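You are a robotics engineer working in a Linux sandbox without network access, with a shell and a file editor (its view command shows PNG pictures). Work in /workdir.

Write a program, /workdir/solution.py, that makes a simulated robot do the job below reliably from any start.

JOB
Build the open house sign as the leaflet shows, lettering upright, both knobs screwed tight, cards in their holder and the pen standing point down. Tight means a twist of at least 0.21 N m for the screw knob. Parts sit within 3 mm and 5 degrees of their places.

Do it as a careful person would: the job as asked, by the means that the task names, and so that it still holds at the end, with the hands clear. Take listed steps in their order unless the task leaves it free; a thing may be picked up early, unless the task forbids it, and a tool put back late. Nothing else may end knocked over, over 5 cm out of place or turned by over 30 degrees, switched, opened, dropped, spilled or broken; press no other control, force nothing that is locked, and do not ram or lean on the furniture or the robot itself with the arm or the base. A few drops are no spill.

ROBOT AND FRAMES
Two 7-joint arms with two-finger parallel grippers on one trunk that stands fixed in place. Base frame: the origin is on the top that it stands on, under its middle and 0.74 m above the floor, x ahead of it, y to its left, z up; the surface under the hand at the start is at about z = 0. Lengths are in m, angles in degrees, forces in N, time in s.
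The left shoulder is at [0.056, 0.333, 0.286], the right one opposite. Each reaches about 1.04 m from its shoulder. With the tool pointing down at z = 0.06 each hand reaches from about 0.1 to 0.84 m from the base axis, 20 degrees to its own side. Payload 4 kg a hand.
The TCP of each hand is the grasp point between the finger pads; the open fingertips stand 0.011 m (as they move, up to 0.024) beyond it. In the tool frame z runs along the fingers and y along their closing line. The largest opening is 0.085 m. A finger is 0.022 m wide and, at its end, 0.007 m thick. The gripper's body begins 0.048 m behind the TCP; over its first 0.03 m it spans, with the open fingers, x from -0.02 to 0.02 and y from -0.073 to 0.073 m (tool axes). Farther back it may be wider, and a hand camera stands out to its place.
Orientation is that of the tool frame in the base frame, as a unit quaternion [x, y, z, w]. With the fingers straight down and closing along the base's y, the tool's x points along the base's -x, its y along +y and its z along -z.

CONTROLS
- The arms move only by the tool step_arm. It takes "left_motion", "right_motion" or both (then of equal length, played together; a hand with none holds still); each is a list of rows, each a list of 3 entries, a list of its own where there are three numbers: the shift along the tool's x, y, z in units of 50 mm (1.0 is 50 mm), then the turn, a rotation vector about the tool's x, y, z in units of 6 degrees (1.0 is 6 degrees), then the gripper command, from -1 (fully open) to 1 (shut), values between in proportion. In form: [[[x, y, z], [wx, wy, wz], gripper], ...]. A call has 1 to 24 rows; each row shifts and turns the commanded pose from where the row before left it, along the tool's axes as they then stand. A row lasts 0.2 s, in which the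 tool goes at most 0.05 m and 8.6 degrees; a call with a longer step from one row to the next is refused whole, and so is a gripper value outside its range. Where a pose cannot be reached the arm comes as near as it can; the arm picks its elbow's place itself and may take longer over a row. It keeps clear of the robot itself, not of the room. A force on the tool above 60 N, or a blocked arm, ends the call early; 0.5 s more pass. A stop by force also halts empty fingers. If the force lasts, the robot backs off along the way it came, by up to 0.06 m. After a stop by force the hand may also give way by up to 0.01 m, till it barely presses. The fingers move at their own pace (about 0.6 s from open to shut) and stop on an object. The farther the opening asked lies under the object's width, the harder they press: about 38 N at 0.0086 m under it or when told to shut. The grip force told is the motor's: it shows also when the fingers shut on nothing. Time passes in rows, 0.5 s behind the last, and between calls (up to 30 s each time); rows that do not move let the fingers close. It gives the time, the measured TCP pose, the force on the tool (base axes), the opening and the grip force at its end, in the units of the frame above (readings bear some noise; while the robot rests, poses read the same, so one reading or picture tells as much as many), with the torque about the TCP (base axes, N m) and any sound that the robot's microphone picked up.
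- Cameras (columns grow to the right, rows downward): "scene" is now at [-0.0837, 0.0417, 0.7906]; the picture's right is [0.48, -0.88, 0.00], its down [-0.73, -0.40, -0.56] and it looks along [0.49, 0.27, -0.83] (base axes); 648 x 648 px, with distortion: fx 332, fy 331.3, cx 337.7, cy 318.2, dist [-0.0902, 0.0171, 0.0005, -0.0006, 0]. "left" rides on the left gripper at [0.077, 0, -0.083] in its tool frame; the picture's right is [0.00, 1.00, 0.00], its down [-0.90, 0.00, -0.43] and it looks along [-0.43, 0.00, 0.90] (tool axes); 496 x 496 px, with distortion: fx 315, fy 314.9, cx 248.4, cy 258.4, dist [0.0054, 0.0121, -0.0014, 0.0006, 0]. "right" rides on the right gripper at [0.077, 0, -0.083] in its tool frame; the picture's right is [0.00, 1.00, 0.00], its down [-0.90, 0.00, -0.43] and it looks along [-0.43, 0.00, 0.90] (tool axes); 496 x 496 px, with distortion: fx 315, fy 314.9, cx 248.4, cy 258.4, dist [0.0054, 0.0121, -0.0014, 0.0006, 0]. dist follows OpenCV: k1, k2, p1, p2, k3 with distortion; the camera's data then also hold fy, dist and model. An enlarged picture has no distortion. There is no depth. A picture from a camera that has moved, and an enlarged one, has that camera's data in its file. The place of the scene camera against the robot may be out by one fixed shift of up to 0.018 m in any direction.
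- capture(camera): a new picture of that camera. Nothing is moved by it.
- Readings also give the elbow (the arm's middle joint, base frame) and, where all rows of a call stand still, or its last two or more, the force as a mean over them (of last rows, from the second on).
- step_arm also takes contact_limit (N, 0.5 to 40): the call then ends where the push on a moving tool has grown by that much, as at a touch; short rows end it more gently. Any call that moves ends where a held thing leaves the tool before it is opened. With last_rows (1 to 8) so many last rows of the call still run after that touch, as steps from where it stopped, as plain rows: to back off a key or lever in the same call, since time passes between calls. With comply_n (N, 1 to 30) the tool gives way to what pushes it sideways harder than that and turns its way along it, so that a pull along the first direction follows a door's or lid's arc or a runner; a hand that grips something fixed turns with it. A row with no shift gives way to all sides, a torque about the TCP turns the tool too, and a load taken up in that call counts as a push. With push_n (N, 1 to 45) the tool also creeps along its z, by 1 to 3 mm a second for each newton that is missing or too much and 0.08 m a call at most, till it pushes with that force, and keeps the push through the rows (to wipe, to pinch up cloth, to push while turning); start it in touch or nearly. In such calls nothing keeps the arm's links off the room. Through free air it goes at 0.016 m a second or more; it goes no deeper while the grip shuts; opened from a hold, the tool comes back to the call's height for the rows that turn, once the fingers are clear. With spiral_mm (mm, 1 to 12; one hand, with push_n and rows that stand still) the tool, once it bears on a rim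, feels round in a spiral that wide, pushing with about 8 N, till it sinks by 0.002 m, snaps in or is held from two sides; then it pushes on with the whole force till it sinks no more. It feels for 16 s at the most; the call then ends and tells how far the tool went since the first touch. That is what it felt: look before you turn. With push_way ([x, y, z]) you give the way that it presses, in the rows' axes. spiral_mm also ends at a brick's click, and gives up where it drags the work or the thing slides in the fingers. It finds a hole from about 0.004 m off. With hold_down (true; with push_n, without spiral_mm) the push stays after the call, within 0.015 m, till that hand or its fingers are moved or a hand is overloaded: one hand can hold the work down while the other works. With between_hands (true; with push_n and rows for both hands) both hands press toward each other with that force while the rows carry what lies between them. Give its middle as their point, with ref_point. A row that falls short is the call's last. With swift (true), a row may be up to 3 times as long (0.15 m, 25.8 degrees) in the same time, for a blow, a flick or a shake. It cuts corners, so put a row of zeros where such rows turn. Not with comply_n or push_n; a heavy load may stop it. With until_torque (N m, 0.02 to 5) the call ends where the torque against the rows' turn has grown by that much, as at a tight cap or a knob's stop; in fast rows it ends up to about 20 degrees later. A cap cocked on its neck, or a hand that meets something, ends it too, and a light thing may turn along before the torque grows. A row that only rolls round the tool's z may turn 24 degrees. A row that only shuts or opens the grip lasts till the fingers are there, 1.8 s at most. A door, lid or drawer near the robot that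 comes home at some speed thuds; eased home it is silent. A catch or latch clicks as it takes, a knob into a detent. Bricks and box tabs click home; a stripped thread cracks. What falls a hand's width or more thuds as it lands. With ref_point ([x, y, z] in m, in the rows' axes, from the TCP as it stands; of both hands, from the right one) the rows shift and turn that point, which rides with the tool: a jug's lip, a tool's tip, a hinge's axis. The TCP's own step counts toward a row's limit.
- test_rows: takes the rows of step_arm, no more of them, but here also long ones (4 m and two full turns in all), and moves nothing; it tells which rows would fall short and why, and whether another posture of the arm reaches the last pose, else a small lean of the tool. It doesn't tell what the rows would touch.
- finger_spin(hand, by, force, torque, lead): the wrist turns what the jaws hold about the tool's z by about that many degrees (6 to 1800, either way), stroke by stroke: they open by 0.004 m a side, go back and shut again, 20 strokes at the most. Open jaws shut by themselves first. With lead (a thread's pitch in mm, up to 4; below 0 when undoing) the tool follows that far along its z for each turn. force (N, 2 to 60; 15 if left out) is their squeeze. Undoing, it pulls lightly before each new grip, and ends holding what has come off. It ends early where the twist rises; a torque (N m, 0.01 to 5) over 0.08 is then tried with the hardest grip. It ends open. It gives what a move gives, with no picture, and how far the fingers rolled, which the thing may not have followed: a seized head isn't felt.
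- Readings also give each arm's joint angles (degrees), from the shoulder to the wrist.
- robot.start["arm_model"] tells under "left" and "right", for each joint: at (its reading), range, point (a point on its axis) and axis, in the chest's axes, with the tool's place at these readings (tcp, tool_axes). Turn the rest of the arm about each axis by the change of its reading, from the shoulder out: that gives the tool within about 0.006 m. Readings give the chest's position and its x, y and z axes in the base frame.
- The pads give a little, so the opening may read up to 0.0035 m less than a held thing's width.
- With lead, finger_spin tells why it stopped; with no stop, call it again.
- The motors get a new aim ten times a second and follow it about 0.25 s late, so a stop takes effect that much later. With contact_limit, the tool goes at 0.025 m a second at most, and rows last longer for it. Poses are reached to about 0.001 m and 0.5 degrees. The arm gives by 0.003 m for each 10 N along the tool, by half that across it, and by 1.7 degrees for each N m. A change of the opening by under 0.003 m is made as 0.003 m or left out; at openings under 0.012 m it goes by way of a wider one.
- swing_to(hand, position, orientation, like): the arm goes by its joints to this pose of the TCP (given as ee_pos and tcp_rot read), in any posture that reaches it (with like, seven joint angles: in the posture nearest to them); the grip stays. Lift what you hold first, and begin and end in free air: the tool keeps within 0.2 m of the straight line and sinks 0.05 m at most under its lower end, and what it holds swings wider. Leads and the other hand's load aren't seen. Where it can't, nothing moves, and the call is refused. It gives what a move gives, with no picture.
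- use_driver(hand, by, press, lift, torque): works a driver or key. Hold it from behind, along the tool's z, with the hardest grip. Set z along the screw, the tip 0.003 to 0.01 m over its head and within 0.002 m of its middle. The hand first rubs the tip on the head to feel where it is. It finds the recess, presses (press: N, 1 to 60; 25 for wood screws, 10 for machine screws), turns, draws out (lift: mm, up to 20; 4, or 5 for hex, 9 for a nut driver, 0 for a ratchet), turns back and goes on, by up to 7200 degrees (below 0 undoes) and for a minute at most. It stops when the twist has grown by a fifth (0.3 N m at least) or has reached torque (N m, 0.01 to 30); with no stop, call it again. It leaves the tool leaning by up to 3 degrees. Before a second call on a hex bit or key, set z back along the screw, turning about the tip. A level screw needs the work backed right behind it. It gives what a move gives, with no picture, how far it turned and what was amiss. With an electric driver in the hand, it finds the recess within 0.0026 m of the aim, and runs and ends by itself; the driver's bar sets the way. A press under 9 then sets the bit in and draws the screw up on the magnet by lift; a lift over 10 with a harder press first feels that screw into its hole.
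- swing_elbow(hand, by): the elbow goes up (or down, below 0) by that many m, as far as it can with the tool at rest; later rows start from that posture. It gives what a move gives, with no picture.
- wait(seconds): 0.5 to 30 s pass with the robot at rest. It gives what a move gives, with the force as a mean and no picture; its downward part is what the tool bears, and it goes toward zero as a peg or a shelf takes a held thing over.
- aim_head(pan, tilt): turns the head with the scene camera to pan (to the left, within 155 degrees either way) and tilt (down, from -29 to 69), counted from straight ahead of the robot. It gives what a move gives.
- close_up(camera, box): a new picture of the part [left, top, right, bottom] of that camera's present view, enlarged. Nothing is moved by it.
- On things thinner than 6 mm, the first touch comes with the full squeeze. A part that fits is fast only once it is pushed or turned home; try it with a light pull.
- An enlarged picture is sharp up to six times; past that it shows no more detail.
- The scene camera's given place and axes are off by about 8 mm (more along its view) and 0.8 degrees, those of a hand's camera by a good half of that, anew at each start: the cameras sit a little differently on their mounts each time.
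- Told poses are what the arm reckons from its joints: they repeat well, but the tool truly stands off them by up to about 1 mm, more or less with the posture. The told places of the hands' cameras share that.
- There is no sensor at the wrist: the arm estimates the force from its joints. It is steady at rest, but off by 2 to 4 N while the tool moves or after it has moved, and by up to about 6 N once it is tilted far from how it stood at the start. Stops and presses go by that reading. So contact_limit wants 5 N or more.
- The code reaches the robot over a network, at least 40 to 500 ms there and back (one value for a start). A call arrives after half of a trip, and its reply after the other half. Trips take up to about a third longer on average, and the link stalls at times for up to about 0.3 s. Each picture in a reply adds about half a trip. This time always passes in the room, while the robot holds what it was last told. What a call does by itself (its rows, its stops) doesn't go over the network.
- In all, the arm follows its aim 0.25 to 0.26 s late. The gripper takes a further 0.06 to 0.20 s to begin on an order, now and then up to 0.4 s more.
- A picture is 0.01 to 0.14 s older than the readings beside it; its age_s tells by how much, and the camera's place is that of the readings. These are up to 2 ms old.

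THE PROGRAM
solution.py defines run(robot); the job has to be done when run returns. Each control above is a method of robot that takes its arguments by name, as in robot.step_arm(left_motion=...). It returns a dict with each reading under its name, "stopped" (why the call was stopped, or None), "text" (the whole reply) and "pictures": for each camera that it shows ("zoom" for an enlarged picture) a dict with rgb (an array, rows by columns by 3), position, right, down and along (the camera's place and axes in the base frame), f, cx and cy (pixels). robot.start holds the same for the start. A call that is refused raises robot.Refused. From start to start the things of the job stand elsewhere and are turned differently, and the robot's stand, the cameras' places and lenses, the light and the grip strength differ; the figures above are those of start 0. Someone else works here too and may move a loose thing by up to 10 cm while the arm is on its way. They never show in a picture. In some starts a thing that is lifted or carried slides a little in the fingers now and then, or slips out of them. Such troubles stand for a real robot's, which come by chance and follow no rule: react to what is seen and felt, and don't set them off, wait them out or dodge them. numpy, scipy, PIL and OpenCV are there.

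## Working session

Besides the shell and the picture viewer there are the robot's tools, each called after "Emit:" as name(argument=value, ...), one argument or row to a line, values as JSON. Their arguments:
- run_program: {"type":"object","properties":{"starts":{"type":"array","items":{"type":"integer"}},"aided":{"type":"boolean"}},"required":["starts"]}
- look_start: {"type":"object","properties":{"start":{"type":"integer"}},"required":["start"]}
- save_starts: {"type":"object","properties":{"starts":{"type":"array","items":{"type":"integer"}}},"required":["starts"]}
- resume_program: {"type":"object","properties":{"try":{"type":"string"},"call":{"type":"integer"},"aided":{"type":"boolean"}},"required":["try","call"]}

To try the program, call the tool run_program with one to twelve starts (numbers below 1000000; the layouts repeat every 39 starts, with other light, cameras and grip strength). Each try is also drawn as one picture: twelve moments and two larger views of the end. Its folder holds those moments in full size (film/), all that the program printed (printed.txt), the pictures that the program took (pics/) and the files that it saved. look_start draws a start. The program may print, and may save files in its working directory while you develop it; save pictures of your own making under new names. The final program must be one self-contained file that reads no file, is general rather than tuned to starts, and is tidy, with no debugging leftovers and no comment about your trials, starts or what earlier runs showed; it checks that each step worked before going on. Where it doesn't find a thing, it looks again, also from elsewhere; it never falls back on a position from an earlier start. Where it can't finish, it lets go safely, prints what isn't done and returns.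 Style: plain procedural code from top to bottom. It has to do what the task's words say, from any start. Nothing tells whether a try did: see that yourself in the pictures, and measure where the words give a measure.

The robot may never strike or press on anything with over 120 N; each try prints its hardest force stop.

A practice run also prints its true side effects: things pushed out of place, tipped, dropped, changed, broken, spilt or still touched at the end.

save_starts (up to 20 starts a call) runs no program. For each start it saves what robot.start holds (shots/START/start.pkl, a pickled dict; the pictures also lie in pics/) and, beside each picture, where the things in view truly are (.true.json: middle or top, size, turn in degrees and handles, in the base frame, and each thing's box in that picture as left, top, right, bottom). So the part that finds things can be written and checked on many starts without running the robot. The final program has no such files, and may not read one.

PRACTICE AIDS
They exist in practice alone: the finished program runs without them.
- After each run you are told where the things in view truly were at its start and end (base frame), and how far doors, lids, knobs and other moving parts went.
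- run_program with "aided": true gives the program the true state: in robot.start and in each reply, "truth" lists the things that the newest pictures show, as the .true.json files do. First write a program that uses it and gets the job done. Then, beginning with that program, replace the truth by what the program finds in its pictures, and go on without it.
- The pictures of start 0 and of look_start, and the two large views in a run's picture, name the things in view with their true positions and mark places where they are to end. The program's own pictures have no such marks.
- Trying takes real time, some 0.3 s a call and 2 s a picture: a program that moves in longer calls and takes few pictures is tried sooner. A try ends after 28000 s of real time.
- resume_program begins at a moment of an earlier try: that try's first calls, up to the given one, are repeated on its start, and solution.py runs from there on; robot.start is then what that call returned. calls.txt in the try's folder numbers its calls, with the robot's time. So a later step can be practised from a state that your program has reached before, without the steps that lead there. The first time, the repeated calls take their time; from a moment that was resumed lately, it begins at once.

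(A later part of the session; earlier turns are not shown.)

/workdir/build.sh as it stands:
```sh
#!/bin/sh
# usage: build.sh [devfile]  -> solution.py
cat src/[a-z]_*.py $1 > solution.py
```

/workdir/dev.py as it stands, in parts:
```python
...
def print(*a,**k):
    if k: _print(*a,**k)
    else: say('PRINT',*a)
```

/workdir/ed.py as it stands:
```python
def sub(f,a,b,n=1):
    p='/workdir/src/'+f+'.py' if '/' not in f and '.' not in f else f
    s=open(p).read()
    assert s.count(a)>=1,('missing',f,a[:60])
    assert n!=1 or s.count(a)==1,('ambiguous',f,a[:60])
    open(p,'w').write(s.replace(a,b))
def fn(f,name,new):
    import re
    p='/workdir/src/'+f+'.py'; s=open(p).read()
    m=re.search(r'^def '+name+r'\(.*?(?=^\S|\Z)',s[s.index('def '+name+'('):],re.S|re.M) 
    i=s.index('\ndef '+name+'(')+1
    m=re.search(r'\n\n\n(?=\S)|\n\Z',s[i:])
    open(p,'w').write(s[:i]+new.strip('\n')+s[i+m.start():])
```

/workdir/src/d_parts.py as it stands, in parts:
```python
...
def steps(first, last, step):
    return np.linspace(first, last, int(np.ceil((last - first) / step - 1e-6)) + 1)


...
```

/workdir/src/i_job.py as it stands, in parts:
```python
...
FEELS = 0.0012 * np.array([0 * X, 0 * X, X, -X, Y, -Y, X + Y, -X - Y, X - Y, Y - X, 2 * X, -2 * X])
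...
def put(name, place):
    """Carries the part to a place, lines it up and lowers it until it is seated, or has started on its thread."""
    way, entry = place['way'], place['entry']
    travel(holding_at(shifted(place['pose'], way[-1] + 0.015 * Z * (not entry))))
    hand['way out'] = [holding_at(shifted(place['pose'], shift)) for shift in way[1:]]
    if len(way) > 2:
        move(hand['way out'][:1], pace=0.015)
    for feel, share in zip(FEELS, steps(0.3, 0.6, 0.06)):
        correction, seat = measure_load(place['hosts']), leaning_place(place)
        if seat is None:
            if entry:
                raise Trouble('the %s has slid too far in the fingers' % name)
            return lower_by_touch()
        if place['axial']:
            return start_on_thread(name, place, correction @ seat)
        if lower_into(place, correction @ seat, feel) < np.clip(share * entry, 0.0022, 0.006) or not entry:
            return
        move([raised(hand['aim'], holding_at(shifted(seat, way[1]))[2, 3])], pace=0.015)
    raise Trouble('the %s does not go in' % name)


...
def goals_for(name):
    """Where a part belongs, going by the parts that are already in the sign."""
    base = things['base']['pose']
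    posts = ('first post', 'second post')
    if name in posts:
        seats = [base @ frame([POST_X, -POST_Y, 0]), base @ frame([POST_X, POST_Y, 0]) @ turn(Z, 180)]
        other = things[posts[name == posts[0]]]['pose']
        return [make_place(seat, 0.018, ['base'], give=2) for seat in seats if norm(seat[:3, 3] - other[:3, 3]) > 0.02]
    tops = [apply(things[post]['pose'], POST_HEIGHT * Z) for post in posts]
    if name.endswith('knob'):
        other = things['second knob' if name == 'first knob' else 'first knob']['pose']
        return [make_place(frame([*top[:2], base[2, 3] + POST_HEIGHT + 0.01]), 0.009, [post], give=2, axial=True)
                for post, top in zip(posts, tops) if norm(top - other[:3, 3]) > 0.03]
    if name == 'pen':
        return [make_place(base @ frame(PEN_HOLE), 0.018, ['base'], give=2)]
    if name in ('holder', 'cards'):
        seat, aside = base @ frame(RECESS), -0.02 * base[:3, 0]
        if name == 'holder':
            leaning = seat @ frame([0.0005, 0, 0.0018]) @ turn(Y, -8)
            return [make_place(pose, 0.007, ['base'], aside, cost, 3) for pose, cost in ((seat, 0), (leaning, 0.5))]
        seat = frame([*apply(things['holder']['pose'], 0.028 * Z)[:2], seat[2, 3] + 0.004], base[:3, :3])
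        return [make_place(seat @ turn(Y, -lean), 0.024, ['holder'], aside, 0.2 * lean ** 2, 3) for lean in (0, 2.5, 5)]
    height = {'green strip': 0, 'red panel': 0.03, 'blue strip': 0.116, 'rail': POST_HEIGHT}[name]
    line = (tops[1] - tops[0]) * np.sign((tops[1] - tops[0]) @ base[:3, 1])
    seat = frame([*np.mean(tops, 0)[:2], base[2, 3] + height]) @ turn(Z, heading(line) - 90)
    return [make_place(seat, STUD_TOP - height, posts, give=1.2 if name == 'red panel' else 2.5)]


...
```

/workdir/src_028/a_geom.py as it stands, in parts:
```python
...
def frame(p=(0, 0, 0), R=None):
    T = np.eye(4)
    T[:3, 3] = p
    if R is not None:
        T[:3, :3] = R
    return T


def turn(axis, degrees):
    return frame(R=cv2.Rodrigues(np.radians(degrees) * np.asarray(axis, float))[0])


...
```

```bash
cd /workdir && python - <<'E'
from ed import *
sub('i_job',"leaning = seat @ frame([0.0005, 0, 0.0018]) @ turn(Y, -8)","leaning = seat @ frame([-0.0003, 0, 0.0018]) @ turn(Y, -8)")
sub('i_job',"zip(FEELS, steps(0.3, 0.6, 0.06))","zip(FEELS, steps(0.3, 0.45, 0.03))")
E
./build.sh dev.py && echo "028_start177 515" > resume.txt && python lint.py; cat lint.py; cat dd.sh
```

```text
unused globals {'hand_balls'}
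long lines [246, 264, 432, 1139, 1158, 1222, 1227, 1380, 1392, 1429, 1434, 1528, 1624, 1681, 1775, 1968, 1997, 2160] total 2164
# undefined / unused names, long lines
import ast,builtins,sys,symtable
src=open('solution.py').read()
if '# ================= development hooks' in src: src=src[:src.index('# ================= development hooks')]
top=symtable.symtable(src,'s','exec'); G={s.get_name() for s in top.get_symbols() if s.is_assigned() or s.is_imported() or s.is_namespace()}
used=set()
def walk(t):
    for s in t.get_symbols():
        n=s.get_name()
        if s.is_referenced() and (s.is_global() or t is top):
            used.add(n)
            if n not in G and not hasattr(builtins,n): print('undefined',n,'in',t.get_name())

    for c in t.get_children(): walk(c)
walk(top); print('unused globals',G-used-{'run'})
print('long lines',[i+1 for i,l in enumerate(src.split('\n')) if len(l)>120], 'total',src.count('\n'))
#!/bin/bash
# dd.sh seed layouts...
seed=$1; shift; a=(); b=(); i=0
for x in "$@"; do if (( i % 2 )); then b+=($x); else a+=($x); fi; i=$((i+1)); done
export OMP_NUM_THREADS=1 OPENBLAS_NUM_THREADS=1
cd /workdir; python dry.py $seed ${a[@]} > /tmp/d0.txt 2>&1 & python dry.py $seed ${b[@]} > /tmp/d1.txt 2>&1; wait; cat /tmp/d0.txt /tmp/d1.txt | sort -n | cut -c1-200
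```

Emit:
resume_program(
  try="028_start177",
  call=515,
  aided=true,
)

```text
start 177: the program ran to its end; ended at 1476 s after 94 calls; force stops 0; side effects: none; picture: runs/029_start177/film.png
truly, at the start (base frame, m): grooved post middle [0.455, 0.74, 0.101], turned -90.0 degrees; grooved post middle [0.455, 0.65, 0.101], turned 90.0 degrees; green sign strip middle [0.325, 0.695, 0.023], turned -90.0 degrees; red sign panel middle [0.39, 0.695, 0.051], turned -90.0 degrees; blue sign strip middle [0.26, 0.695, 0.023], turned -90.0 degrees; cap rail middle [0.43, 0.44, 0.025], turned -90.0 degrees; card holder middle [0.237, 0.129, 0.022], turned -143.0 degrees; business card pack middle [0.375, 0.084, 0.034], turned -91.0 degrees; guest pen middle [0.425, 0.205, 0.072], turned -90.0 degrees; screw knob middle [0.143, 0.322, 0.015], turned 88.0 degrees; screw knob middle [0.458, 0.271, 0.023], turned -177.0 degrees; studio microphone middle [0.45, -0.138, 0.069], turned -90.0 degrees; white lead middle [0.362, -0.153, 0.003]; blue lead middle [0.296, -0.153, 0.003]; red lead middle [0.23, -0.153, 0.003]; desk camera middle [0.45, -0.263, 0.051], turned -90.0 degrees
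truly, at the end (base frame, m): grooved post middle [0.33, 0.538, 0.109], turned -93.0 degrees; grooved post middle [0.33, 0.342, 0.109], turned 87.0 degrees; green sign strip middle [0.33, 0.439, 0.049], turned -90.0 degrees; red sign panel middle [0.33, 0.44, 0.107], turned -90.0 degrees; blue sign strip middle [0.33, 0.44, 0.165], turned -90.0 degrees; cap rail middle [0.33, 0.439, 0.187], turned -90.0 degrees; card holder middle [0.264, 0.48, 0.041], turned -90.0 degrees; business card pack middle [0.265, 0.481, 0.057], turned -90.0 degrees; guest pen middle [0.266, 0.365, 0.08], turned -87.0 degrees; screw knob middle [0.33, 0.342, 0.21], turned -36.0 degrees; screw knob middle [0.33, 0.538, 0.21], turned -67.0 degrees; wiring chart middle [0.679, -0.45, 0.188], turned -90.0 degrees; sign base middle [0.295, 0.44, 0.021], turned -90.0 degrees; sign parts board middle [0.355, 0.44, 0.017], turned -90.0 degrees
```

```bash
cd /workdir && ./lq 029_start177 515 800 | grep -v " fit " | cut -c1-170 | head -40; echo "028_start192 470" > resume.txt
```

```text
515 1309.8 === bring holder
515 1309.8 plan holder cost 4.6 tool (0.250 0.140 0.045 lean 8 cam 37) grasp [ 0. 16. 37.] w26  to [0.264, 0.48, 0.029] t8 0.1s
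519 1318.0 plan holder cost 0.4 tool (0.250 0.139 0.045 lean 8 cam 37) grasp [ 0. 16. 37.] w26  to [0.264, 0.48, 0.029] t8 0.1s
523 1324.6 grip 0.000 -> 0.0260 32.7
532 1341.1 load moved [-0.6  0.1  0.5  0.1  1.8  0. ] host shift [-1.3  0.6 -0.2  0.   0.   0. ] w 0.026
536 1348.4 lowered short 1.2 feel [0. 0. 0.] off [-0.28  0.05] (0.259 0.496 0.067 lean 12 cam 89) F [-1.0, -1.2, -0.8]
537 1349.7 grip 0.035 -> 0.0348 0.3
541 1353.2 in place holder [ -0.4  -0.5   0.3  -0.    0.2 179.9]
541 1353.2 === bring cards
541 1353.2 plan cards cost 5.7 tool (0.376 0.133 0.063 lean 38 cam 90) grasp [ 0. 48. 55.] w14  to [0.264, 0.48, 0.031] t0 0.1s
547 1376.8 plan cards cost 1.4 tool (0.376 0.133 0.063 lean 38 cam 90) grasp [ 0. 48. 55.] w14  to [0.264, 0.48, 0.031] t0 0.1s
551 1383.4 grip 0.000 -> 0.0139 32.9
560 1397.6 load moved [-1.3  0.1 -0.5  0.1  0.4  0.2] host shift [-0.   0.3 -0.2  0.   0.   0. ] w 0.0139
567 1406.8 load moved [ 0.1  0.1  0.7  0.1 -0.4  0.2] host shift [0. 0. 0. 0. 0. 0.] w 0.0139
567 1406.8 lowered short 1.3 feel [0. 0. 0.] off [-0.04 -0.6 ] (0.264 0.529 0.086 lean 38 cam 91) F [-0.1, -0.8, 0.0]
568 1409.0 grip 0.023 -> 0.0228 0.2
572 1412.4 in place cards [ 0.4  0.3 -0.1 -0.   0.3  0. ]
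572 1412.4 === bring pen
583 1431.3 plan pen cost 1.4 tool (0.424 0.208 0.132 lean 8 cam -63) grasp [  0.    1.8 123.9] w11  to [0.265, 0.365, 0.016] t0 0.2s
586 1436.1 plan pen cost -2.7 tool (0.424 0.208 0.132 lean 8 cam -63) grasp [  0.    1.8 123.9] w11  to [0.265, 0.365, 0.016] t0 0.3s
590 1443.0 grip 0.000 -> 0.0109 33.1
597 1452.4 load moved [ 1.4  0.3 -1.3 -0.2 -0.5 -0. ] host shift [-0.5  0.5 -0.1  0.   0.   0. ] w 0.0109
601 1460.3 lowered short 1.2 feel [0. 0. 0.] off [0.08 0.6 ] (0.263 0.369 0.140 lean 8 cam -60) F [-0.1, -0.7, -0.9]
602 1461.5 grip 0.020 -> 0.0196 0.1
606 1464.7 in place pen [-0.   0.5  0.1 -0.  -0.1 -0. ]
607 1474.4 END cpu 18 pics 20
```

Emit:
resume_program(
  try="028_start192",
  call=470,
  aided=true,
)

```text
start 192: the program ran to its end; ended at 1387 s after 124 calls; force stops 0; side effects: none; picture: runs/030_start192/film.png
truly, at the start (base frame, m): grooved post middle [0.455, 0.74, 0.101], turned -90.0 degrees; grooved post middle [0.455, 0.65, 0.101], turned 90.0 degrees; green sign strip middle [0.325, 0.695, 0.023], turned -90.0 degrees; red sign panel middle [0.39, 0.695, 0.051], turned -90.0 degrees; blue sign strip middle [0.26, 0.695, 0.023], turned -90.0 degrees; cap rail middle [0.43, 0.44, 0.025], turned -90.0 degrees; card holder middle [0.11, 0.172, 0.014], turned -60.0 degrees; business card pack middle [0.364, 0.085, 0.034], turned 77.0 degrees; guest pen middle [0.425, 0.205, 0.072], turned -90.0 degrees; screw knob middle [0.206, 0.263, 0.017], turned -155.0 degrees; screw knob middle [0.54, 0.32, 0.015], turned 6.0 degrees; studio microphone middle [0.45, -0.138, 0.069], turned -90.0 degrees; white lead middle [0.362, -0.153, 0.003]; blue lead middle [0.296, -0.153, 0.003]; red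 lead middle [0.23, -0.153, 0.003]; desk camera middle [0.45, -0.263, 0.051], turned -90.0 degrees
truly, at the end (base frame, m): grooved post middle [0.33, 0.538, 0.109], turned -93.0 degrees; grooved post middle [0.33, 0.342, 0.109], turned 86.0 degrees; green sign strip middle [0.33, 0.439, 0.049], turned -90.0 degrees; red sign panel middle [0.33, 0.44, 0.107], turned -90.0 degrees; blue sign strip middle [0.33, 0.44, 0.165], turned -90.0 degrees; cap rail middle [0.331, 0.441, 0.187], turned -90.0 degrees; card holder middle [0.264, 0.48, 0.041], turned 90.0 degrees; business card pack middle [0.265, 0.479, 0.057], turned -90.0 degrees; guest pen middle [0.265, 0.364, 0.08], turned -65.0 degrees; screw knob middle [0.33, 0.538, 0.21], turned -1.0 degrees; screw knob middle [0.33, 0.342, 0.21], turned -164.0 degrees; wiring chart middle [0.679, -0.45, 0.188], turned -90.0 degrees; sign base middle [0.295, 0.44, 0.021], turned -90.0 degrees; sign parts board middle [0.355, 0.44, 0.017], turned -90.0 degrees
```

```bash
cd /workdir && ./lq 030_start192 470 800 | grep -v " fit " | cut -c1-170 | head -24; cat > pt.py <<'E'
import pickle,glob
for d in sorted(glob.glob('runs/02[4-9]_*')+glob.glob('runs/03*')):
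    try: T=pickle.load(open(d+'/end.pkl','rb'))
    except: continue
    print(d[5:],[(t['yaw'],t['tilt']) for t in T if t['name']=='grooved post'],[ {k:v for k,v in t.items() if k not in('name','centre','size','box','handles')} for t in T if t['name'] in('guest pen',)])
E
python pt.py | cut -c1-200 | tail -32; grep -h "spin" runs/028_start166/log.txt | cut -c1-220 | head
```

```text
470 1165.4 === bring holder
470 1165.4 plan holder cost 6.3 tool (0.118 0.157 0.037 lean 15 cam -59) grasp [ 0. 16. 37.] w26  to [0.265, 0.479, 0.029] t8 0.0s
475 1174.5 plan holder cost 2.1 tool (0.118 0.157 0.037 lean 15 cam -59) grasp [ 0. 16. 37.] w26  to [0.265, 0.479, 0.029] t8 0.0s
479 1180.1 grip 0.000 -> 0.0261 37.3
482 1183.3    stop: step_arm stopped in row 10 (left hand): the held thing left the tool; the commanded pose is now the measured one F [0.8, -0.1, -1.9] w 0.0
482 1183.3    SOUND ['thud']
483 1187.0 TROUBLE in move : the arm was stopped: stopped in row 10 (left hand): the held thing left the tool; the commanded pose is now the measured one
484 1188.1 PRINT the arm was stopped: stopped in row 10 (left hand): the held thing left the tool; the commanded pose is now the measured one; trying again
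499 1216.2 NOT IN PLACE holder [ -70.9 -248.6  -20.6   -5.4   -5.4   98.1]
499 1216.2 plan holder cost 6.0 tool (0.175 0.228 0.041 lean 38 cam 8) grasp [  0. -16.  37.] w26  to [0.265, 0.479, 0.029] t8 0.0s
502 1227.8 plan holder cost 1.8 tool (0.175 0.228 0.041 lean 38 cam 8) grasp [  0. -16.  37.] w26  to [0.265, 0.479, 0.029] t8 0.0s
506 1233.5 grip 0.000 -> 0.0261 38.0
515 1246.8 load moved [ 1.9  0.1  0.9  0.2 -2.7  0.1] host shift [0.2 0.1 0.  0.  0.  0. ] w 0.0261
519 1257.1 lowered short 0.0 feel [0. 0. 0.] off [0.42 0.19] (0.260 0.462 0.067 lean 43 cam 83) F [3.0, 2.3, -0.6]
520 1258.2 grip 0.035 -> 0.0347 0.1
524 1261.2 in place holder [ -0.4   0.3  -0.2  -0.2  -0.3 179.8]
524 1261.2 === bring cards
524 1261.2 plan cards cost 4.5 tool (0.353 0.037 0.063 lean 45 cam -104) grasp [ 0. 48. 55.] w14  to [0.265, 0.479, 0.031] t0 0.1s
531 1286.3 plan cards cost -0.0 tool (0.352 0.037 0.063 lean 45 cam -104) grasp [ 0. 48. 55.] w14  to [0.265, 0.479, 0.031] t0 0.2s
535 1292.0 grip 0.000 -> 0.0139 37.9
545 1312.4 load moved [-2.4  0.2  1.5 -0.   4.5  0.1] host shift [-0.1  0.2  0.4  0.   0.   0. ] w 0.0139
552 1323.6 load moved [ 0.3  0.1 -0.1  0.   0.3  0.1] host shift [0. 0. 0. 0. 0. 0.] w 0.0139
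552 1323.6 lowered short 1.0 feel [0. 0. 0.] off [-0.07  0.72] (0.265 0.530 0.086 lean 50 cam 90) F [2.1, 0.2, -0.9]
553 1325.2 grip 0.023 -> 0.0228 0.1
026_start80 [(-94.0, 0), (86.0, 0)] [{'yaw': -137.0, 'tilt': 0, 'foot_top_z': [0.016, 0.144]}]
026_start85 [(-94.0, 0), (88.0, 0)] [{'yaw': -88.0, 'tilt': 0, 'foot_top_z': [0.016, 0.144]}]
026_start90 [(0.0, 3), (90.0, 3)] [{'yaw': -90.0, 'tilt': 0, 'foot_top_z': [0.008, 0.136]}]
026_start93 [(-93.0, 0), (87.0, 0)] [{'yaw': -85.0, 'tilt': 0, 'foot_top_z': [0.016, 0.144]}]
026_start94 [(-93.0, 0), (87.0, 0)] [{'yaw': -84.0, 'tilt': 0, 'foot_top_z': [0.016, 0.144]}]
026_start98 [(-93.0, 0), (87.0, 0)] [{'yaw': -97.0, 'tilt': 0, 'foot_top_z': [0.016, 0.144]}]
027_start106 [(-90.0, 0), (90.0, 0)] [{'yaw': 12.0, 'tilt': 0, 'foot_top_z': [0.016, 0.144]}]
027_start120 [(82.0, 90), (90.0, 0)] [{'yaw': -88.0, 'tilt': 0, 'foot_top_z': [0.016, 0.144]}]
027_start121 [(-90.0, 0), (90.0, 0)] [{'yaw': -83.0, 'tilt': 0, 'foot_top_z': [0.016, 0.144]}]
027_start122 [(-90.0, 0), (90.0, 0)] [{'yaw': -39.0, 'tilt': 0, 'foot_top_z': [0.016, 0.144]}]
027_start123 [(-90.0, 0), (90.0, 0)] [{'yaw': -39.0, 'tilt': 0, 'foot_top_z': [0.016, 0.144]}]
027_start124 [(-90.0, 0), (90.0, 0)] [{'yaw': -98.0, 'tilt': 0, 'foot_top_z': [0.016, 0.144]}]
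027_start125 [(-90.0, 0), (90.0, 0)] [{'yaw': -87.0, 'tilt': 0, 'foot_top_z': [0.016, 0.144]}]
027_start126 [(-90.0, 0), (88.0, 1)] [{'yaw': -42.0, 'tilt': 0, 'foot_top_z': [0.016, 0.144]}]
027_start128 [(0.0, 3), (-90.0, 3)] [{'yaw': -93.0, 'tilt': 0, 'foot_top_z': [0.016, 0.144]}]
027_start130 [(-90.0, 6), (-85.0, 149)] [{'yaw': -90.0, 'tilt': 0, 'foot_top_z': [0.008, 0.136]}]
027_start131 [(-90.0, 0), (90.0, 0)] [{'yaw': -81.0, 'tilt': 0, 'foot_top_z': [0.016, 0.144]}]
027_start90 [(139.0, 90), (90.0, 0)] [{'yaw': -100.0, 'tilt': 0, 'foot_top_z': [0.016, 0.144]}]
028_start166 [(-93.0, 0), (87.0, 0)] [{'yaw': -117.0, 'tilt': 0, 'foot_top_z': [0.016, 0.144]}]
028_start173 [(-94.0, 0), (86.0, 0)] [{'yaw': -143.0, 'tilt': 0, 'foot_top_z': [0.016, 0.144]}]
028_start174 [(-93.0, 0), (87.0, 0)] [{'yaw': -123.0, 'tilt': 0, 'foot_top_z': [0.016, 0.144]}]
028_start175 [(-93.0, 0), (87.0, 0)] [{'yaw': -139.0, 'tilt': 0, 'foot_top_z': [0.016, 0.144]}]
028_start177 [(-93.0, 0), (88.0, 0)] [{'yaw': -102.0, 'tilt': 0, 'foot_top_z': [0.016, 0.144]}]
028_start178 [(-93.0, 0), (87.0, 0)] [{'yaw': -98.0, 'tilt': 0, 'foot_top_z': [0.016, 0.144]}]
028_start179 [(-90.0, 0), (90.0, 0)] [{'yaw': -90.0, 'tilt': 0, 'foot_top_z': [0.008, 0.136]}]
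028_start180 [(-93.0, 0), (87.0, 0)] [{'yaw': -129.0, 'tilt': 0, 'foot_top_z': [0.016, 0.144]}]
028_start182 [(-93.0, 0), (87.0, 0)] [{'yaw': -123.0, 'tilt': 1, 'foot_top_z': [0.016, 0.144]}]
028_start187 [(-94.0, 0), (87.0, 0)] [{'yaw': -84.0, 'tilt': 0, 'foot_top_z': [0.016, 0.144]}]
028_start192 [(-93.0, 0), (86.0, 0)] [{'yaw': -50.0, 'tilt': 2, 'foot_top_z': [0.016, 0.144]}]
028_start193 [(-93.0, 0), (87.0, 0)] [{'yaw': -121.0, 'tilt': 0, 'foot_top_z': [0.016, 0.144]}]
029_start177 [(-93.0, 0), (87.0, 0)] [{'yaw': -87.0, 'tilt': 0, 'foot_top_z': [0.016, 0.144]}]
030_start192 [(-93.0, 0), (86.0, 0)] [{'yaw': -65.0, 'tilt': 0, 'foot_top_z': [0.016, 0.144]}]
407 677.8    spin: 910.0 [0.2793, 0.4885, 0.2268] [0.23, 0.0, -0.02]
408 749.8    spin: 890.0 [0.2813, 0.489, 0.2246] [0.28, -0.03, -0.03]
409 821.4    stop: finger_spin the twist at the wrist rose to the torque asked for F [-0.1, 1.0, -1.7] w 0.0444
409 821.4    spin: 361.0 [0.2799, 0.4884, 0.2237] [-0.17, 0.14, 0.11]
410 869.9    stop: finger_spin the twist at the wrist rose to the torque asked for F [1.4, -1.0, -3.2] w 0.0444
410 869.9    spin: 2.0 [0.2798, 0.4888, 0.2237] [-0.05, 0.36, -0.01]
439 916.8    spin: 910.0 [0.2803, 0.2924, 0.2261] [-0.15, 0.25, -0.01]
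440 979.5    spin: 900.0 [0.2793, 0.2928, 0.2227] [-0.2, 0.01, -0.06]
441 1051.2    stop: finger_spin the twist at the wrist rose to the torque asked for F [-0.7, -2.7, -0.3] w 0.0444
441 1051.2    spin: 322.0 [0.2789, 0.294, 0.2218] [0.26, -0.03, -0.06]
```

```bash
cd /workdir && ./build.sh && awk 'length>120{print NR": "$0}' solution.py; cat src/a_geom.py src/f_see.py; cat ed.py build.sh
```

```text
246:     reach is how far off (m) the edges may be at first. Gives x and, for each job, how many edge points it has and found."""
264:             marks.append((view, place, points, uv + off[:, None] * normal, normal, clear / (1 + len(off) / CROWD), pixels))
432:     attitudes = [turn(across, a) @ square @ flip @ inv(frame(seat)) for a in leans for flip in HALF_TURNS for seat in seats]
1139:     found, the match of the colours, a score from both, the hosts' shifts, and the share of their edges that is amiss."""
1158:     return dict(pose=pose, points=points[0], found=found[0], share=found[0] / (points[0] + 3) / kind['sharpness'], paint=paint[0],
1222:             seats.append(min((goal['pose'] @ twin for twin in kind['twins']), key=lambda seat: np.abs(seat - pose).sum()))
1227:     """The best fit from the guesses. A part lies at rest or in a seat, unless it is loose and clearly looks otherwise."""
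1380:     fair = (tools[..., 2, 2] < (-0.96 if place['axial'] else -0.45)) & (np.abs(tools[..., 2, 1]) < (0.5 if len(twins) > 2 else 0.8))
1392:     """Level spots on or by the mat with room for a hand and a part that is turned so, away from where the sign is built."""
1429:         return dict(make_place(thing['pose'], sunk, aside=(near['way'][-1] - near['way'][1]) * [1, 1, 0]), go=backed_off)
1434:     """The places to which a part may go next, with the cost of each grasp for each; and room for the last grasp chosen."""
1528:                 tools.append(shifted(attitude, np.r_[line[rear], z - tips[:, 2].min()] - (front @ way + PUSH_RUN) * way))
1624:     thirds = [apply(things['mat']['pose'], grid([-0.14, 0.14], [y - 0.12, y + 0.12], [0, 0.1])) for y in (-0.24, 0, 0.24)]
1681:     """Measures a thing from two sides; once more if it lies well off where the camera was aimed. Tells if it was seen."""
1775:         other = fit_thing(name, best_fit(name, slides, views, sigma, 0.002, tool)['pose'], views, sigma, 0.002, tool, hosts)
1968:     tools = frame(thing['pose'][:3, 3] + KNOB_GRIP * Z) @ turn(Z, heading(hand['aim'][:3, 0])) @ np.array(ALL_ROUND) @ DOWN
1997:             turned = angle(pose[:3, 2], there[:3, 2]) if kind['twins'] is ALL_ROUND else norm(offset(inv(there) @ pose)[3:])
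2160:         print('Stopped: %s. Not in place: %s.' % (trouble, ', '.join(name for name in ORDER if not things[name]['done'])))
import cv2
import numpy as np
from scipy.optimize import linprog
from scipy.spatial.transform import Rotation

# ---------------------------------------------------------------- frames

X, Y, Z = np.eye(3)


def frame(p=(0, 0, 0), R=None):
    T = np.eye(4)
    T[:3, 3] = p
    if R is not None:
        T[:3, :3] = R
    return T


def turn(axis, degrees):
    return frame(R=cv2.Rodrigues(np.radians(degrees) * np.asarray(axis, float))[0])


def nudge(x):
    """Frame from a shift (m) and a rotation vector (degrees)."""
    return frame(x[:3], cv2.Rodrigues(np.radians(np.asarray(x[3:6], float)))[0])


def offset(T):
    """Shift (m) and rotation vector (degrees) of a frame."""
    return np.r_[T[:3, 3], np.degrees(Rotation.from_matrix(T[:3, :3]).as_rotvec())]


def inv(T):
    return frame(-T[:3, :3].T @ T[:3, 3], T[:3, :3].T)


def apply(T, points):
    return np.asarray(points, float) @ T[:3, :3].T + T[:3, 3]


def norm(v):
    return np.linalg.norm(v, axis=-1)


def unit(v):
    v = np.asarray(v, float)
    return v / np.maximum(norm(v), 1e-12)[..., None]


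def angle(a, b):
    return np.degrees(np.arccos(np.clip(unit(a) @ unit(b), -1, 1)))


def heading(v):
    return np.degrees(np.arctan2(v[1], v[0]))


def wrap(degrees):
    return (degrees + 180) % 360 - 180


def shifted(T, d):
    return frame(d) @ T


def about(point, T):
    """The turn T taken about a point."""
    return frame(point) @ T @ frame(-np.asarray(point))


# ---------------------------------------------------------------- edge models
# An edge is a row: two ends, the normals of its two faces, 1 if it shows only as an outline, and 1 if its faces
# have the thing's colour.

def box_edges(lo, hi):
    rows = []
    for k in range(3):
        i, j = (k + 1) % 3, (k + 2) % 3
        for si in (-1, 1):
            for sj in (-1, 1):
                a = np.array(lo, float)
                a[i], a[j] = (hi if si > 0 else lo)[i], (hi if sj > 0 else lo)[j]
                b = a.copy()
                b[k] = hi[k]
                rows.append(np.r_[a, b, si * np.eye(3)[i], sj * np.eye(3)[j], 0, 1])
    return np.array(rows)


def rim_edges(corners, z, up=Z):
    pts = np.c_[np.array(corners, float), np.full(len(corners), z)]
    return np.array([np.r_[a, b, up, up, 0, 0] for a, b in zip(pts, np.roll(pts, -1, 0))])


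def rectangle(x, y, half_x, half_y):
    return [(x - half_x, y - half_y), (x + half_x, y - half_y), (x + half_x, y + half_y), (x - half_x, y + half_y)]


def circle(x, y, radius, sides=24):
    a = np.arange(sides) * 2 * np.pi / sides
    return np.c_[x + radius * np.cos(a), y + radius * np.sin(a)]


def lathe_edges(profile, creases=(), sides=36):
    """Edges of a body turned about z from (radius, z) points that go from foot to top."""
    a = np.arange(sides + 1) * 2 * np.pi / sides
    ring = np.c_[np.cos(a), np.sin(a), 0 * a]
    between = unit(ring[1:] + ring[:-1])
    points = [r * ring + z * Z for r, z in profile]
    faces = [unit((z1 - z0) * between + (r0 - r1) * Z) for (r0, z0), (r1, z1) in zip(profile, profile[1:])]
    faces = [np.tile(-Z, (sides, 1))] + faces + [np.tile(Z, (sides, 1))]
    rows = []
    for k, p in enumerate(points):
        rows.append(np.c_[p[:-1], p[1:], faces[k], faces[k + 1], np.tile([k not in creases, 1], (sides, 1))])
        if k:
            rows.append(np.c_[points[k - 1][:-1], p[:-1], faces[k], np.roll(faces[k], 1, 0), np.ones((sides, 2))])
    return np.vstack(rows)


def unpainted(edges):
    return np.c_[edges[:, :13], np.zeros(len(edges))]


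def solid(lo, hi, T=None):
    """A box as its middle's frame and its half sizes."""
    lo, hi = np.array(lo, float), np.array(hi, float)
    middle = frame((lo + hi) / 2)
    return (middle if T is None else T @ middle), (hi - lo) / 2


def placed(T, solids):
    return [(T @ S, half) for S, half in solids]


def crossings(starts, ways, S, half):
    """Where lines enter and leave a solid, in lengths of their ways."""
    o, d = (starts - S[:3, 3]) @ S[:3, :3], ways @ S[:3, :3] + 1e-12
    t0, t1 = (-half - o) / d, (half - o) / d
    return np.minimum(t0, t1).max(1), np.maximum(t0, t1).min(1)


def hidden(eye, points, solids, margin=0.0):
    """Which points lie behind one of the solids, seen from the eye."""
    out = np.zeros(len(points), bool)
    for S, half in solids:
        near, far = crossings(eye, points - eye, S, half + margin)
        out |= (near < far) & (near < 1) & (near > 0)
    return out


def buried(points, solids):
    """Which points lie within one of the solids."""
    return np.any([(np.abs((points - S[:3, 3]) @ S[:3, :3]) < half).all(-1) for S, half in solids], 0)


def heights(spots, solids):
    """How high the solids, or else the table, reach over spots (x, y)."""
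    z = np.zeros(len(spots))
    for S, half in solids:
        bottom, top = crossings(np.c_[spots, 0 * z], Z, S, half)
        z = np.maximum(z, top * (bottom < top))
    return z

# ---------------------------------------------------------------- pictures

# A tint is log red/green, log blue/green and log brightness, less the mat's. A colour is a set of soft rules for it:
# weights for the three, and the sums at which the rule begins to hold and holds fully.
UNCOLOURED = [([0.83, 0.55, 0], -0.2, -0.08), ([-0.83, -0.55, 0], -0.16, -0.07), ([0, -1, 0], -0.2, -0.08)]
COLOURS = {
    'walnut': [([0.83, 0.55, -0.03], 0.03, 0.09), ([-0.83, -0.55, 0], -0.35, -0.22)],
    'white': UNCOLOURED + [([1.2, -1.2, 1], 0.15, 0.5), ([-1, 1, -0.22], -0.52, -0.4), ([0, 0, 1], -0.45, 0),
                           ([-0.83, -0.55, 0], -0.09, -0.04)],
    'black': UNCOLOURED + [([0, 0, -1], -0.1, 0.8)],
    'brass': [([0, -1, 0], 0.42, 0.7), ([1, 0, 0], -0.15, 0)],
    'green': [([-0.83, -0.55, 0], 0.08, 0.28), ([0.45, -1, 0], -0.05, 0.08), ([-1, 0, 0], -0.15, -0.03)],
    'red': [([0.83, 0.55, 0], 0.16, 0.36)],
    'blue': [([0.3, 1, 0], 0.05, 0.18), ([-1, 0, 0], -0.3, -0.15)],
    'teal': [([-1, -0.6, 0], 0.1, 0.35), ([-0.45, 1, 0], -0.05, 0.08)],
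}

lenses = {}  # by camera: its error against the told pose, the doubt (m) that is left, and the mat's tint in it


def fill_hull(image, uv, value):
    corners = np.round(np.clip(uv, -20000, 20000)).astype(np.int32)
    cv2.fillConvexPoly(image, cv2.convexHull(corners), value)


def blind_spots(camera):
    """The parts of the left arm that may be in a camera's way, as groups of balls in the base frame."""
    readings = hand['readings']
    balls = balls_at(readings['left_grip_width']).astype(float)
    y, z = balls[:, 1].copy(), balls[:, 2].copy()
    balls[:, :3] = apply(tool_pose(), balls[:, :3])
    groups = [balls[(side * y >= 0) & (z > -0.085)] for side in (-1, 1)]
    if camera == 'scene':
        joints = [SHOULDER * [1, 1, 0], SHOULDER, readings['left_elbow'], balls[-1, :3]]
        groups += [np.c_[[a, b], [radius, radius]] for a, b, radius in zip(joints, joints[1:], (0.055, 0.07, 0.07))]
        groups.append(balls[z < -0.075])
    return groups


def make_view(picture, camera, blind):
    """A picture made ready for use; 'open' marks where the arm is not in the way."""
    rgb = picture['rgb'].astype(np.float32)
    image = cv2.GaussianBlur(np.sqrt(rgb + 10) / 5, (0, 0), 0.8)
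    logs = np.log(cv2.GaussianBlur(rgb, (0, 0), 0.8) + 8)
    view = dict(image=image, faint=max(1.5 * np.median(norm(image[:, 2:] - image[:, :-2])), 0.025),
                tint=np.dstack([logs[..., 0] - logs[..., 1], logs[..., 2] - logs[..., 1], logs.mean(2)]),
                camera=camera, told=told_pose(picture), f=picture['f'],
                centre=np.array([picture['cx'], picture['cy']]), open=np.zeros(rgb.shape[:2], np.uint8))
    palm = int(picture['cy'] + 0.7 * picture['f']) if camera == 'left' else len(rgb)
    view['open'][3:min(palm, len(rgb) - 3), 3:-3] = 1
    for balls in blind:
        rims = balls[:, None, :3] + (balls[:, None, 3:] + lenses[camera]['doubt']) * unit(grid(*[[-1, 0, 1]] * 3))
        points = apply(into_camera(view), rims.reshape(-1, 3))
        fill_hull(view['open'], project(view, points[points[:, 2] > 0.015]), 0)
    return view


def look(camera, points=None, margin=0.012):
    """A picture with the arm at rest, enlarged to the given points."""
    first = hand['robot'].start['pictures'][camera]
    size = full = len(first['rgb'])
    corner = np.zeros(2)
    if points is not None:
        told = tool_pose() @ MOUNT if camera == 'left' else told_pose(first)
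        seen = apply(inv(told @ lenses[camera]['error']), points)
        uv = project(dict(f=first['f'], centre=np.array([first['cx'], first['cy']])), seen)
        rim = margin * first['f'] / np.maximum(seen[:, 2:], 0.03)
        lo, hi = np.clip((uv - rim).min(0), 0, full), np.clip((uv + rim).max(0), 0, full)
        size = int(np.clip((hi - lo).max(), full / 6 + 1, full))
        corner = np.clip((lo + hi - size) / 2, 0, full - size)
    left, top = (int(c) for c in corner)
    picture = hand['robot'].close_up(camera=camera, box=[left, top, left + size, top + size])['pictures']['zoom']
    return make_view(picture, camera, blind_spots(camera))


def told_pose(picture):
    axes = np.array([picture['right'], picture['down'], picture['along']]).T
    return frame(picture['position'], Rotation.from_matrix(axes).as_matrix())


def into_camera(view):
    return inv(view['told'] @ lenses[view['camera']]['error'])


def how_like(tints, colour):
    """How surely tints (less the mat's) are of a colour, or of one of several, from 0 to 1."""
    rules = [np.min([(tints @ np.float32(weights) - low) / (high - low) for weights, low, high in COLOURS[each]], 0)
             for each in colour.split(' or ')]
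    return np.clip(np.max(rules, 0), 0, 1)


def likeness(view, colour):
    """For each pixel, how surely it has the colour. For the mat's grey: how much less warm it is than most."""
    if colour == 'grey':
        warmth = view['tint'][..., 0] - view['tint'][..., 1]
        return np.clip((np.percentile(warmth[view['open'] > 0], 75) - warmth) / 0.3, 0, 1)
    if colour not in view:
        view[colour] = how_like(view['tint'] - lenses[view['camera']]['tint'], colour)
    return view[colour]


def known(*leave_out):
    return [thing for name, thing in things.items() if name not in leave_out and thing['pose'] is not None]


def body_points(name):
    return apply(things[name]['pose'], things[name]['kind']['skin'])


def middle_of(name):
    return apply(things[name]['pose'], things[name]['kind']['middle'])


def racks():
    return [each for thing in things.values() for each in thing['rack']]


def cores(*leave_out):
    return [each for thing in known(*leave_out) for each in placed(thing['pose'], thing['kind']['cores'])]


def screens(view, *leave_out):
    """What may hide a thing, as solids in the camera's frame."""
    return placed(into_camera(view), racks() + cores('mat', *leave_out))


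def unclaimed(view, solids):
    """Marks the pixels that show neither the robot nor one of the solids."""
    free = view['open'].copy()
    for S, half in solids + ROBOT_BODY * (view['camera'] == 'left'):
        points = apply(into_camera(view), skeleton([(S, half)], 0.1))
        if (points[:, 2] > 0.02).sum() > 2:
            fill_hull(free, project(view, points[points[:, 2] > 0.02]), 0)
    return free.astype(np.float32)


def hulls(*leave_out):
    return [each for thing in known(*leave_out) for each in placed(thing['pose'], thing['kind']['hull'])]
def sub(f,a,b,n=1):
    p='/workdir/src/'+f+'.py' if '/' not in f and '.' not in f else f
    s=open(p).read()
    assert s.count(a)>=1,('missing',f,a[:60])
    assert n!=1 or s.count(a)==1,('ambiguous',f,a[:60])
    open(p,'w').write(s.replace(a,b))
def fn(f,name,new):
    import re
    p='/workdir/src/'+f+'.py'; s=open(p).read()
    m=re.search(r'^def '+name+r'\(.*?(?=^\S|\Z)',s[s.index('def '+name+'('):],re.S|re.M) 
    i=s.index('\ndef '+name+'(')+1
    m=re.search(r'\n\n\n(?=\S)|\n\Z',s[i:])
    open(p,'w').write(s[:i]+new.strip('\n')+s[i+m.start():])
#!/bin/sh
# usage: build.sh [devfile]  -> solution.py
cat src/[a-z]_*.py $1 > solution.py
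```

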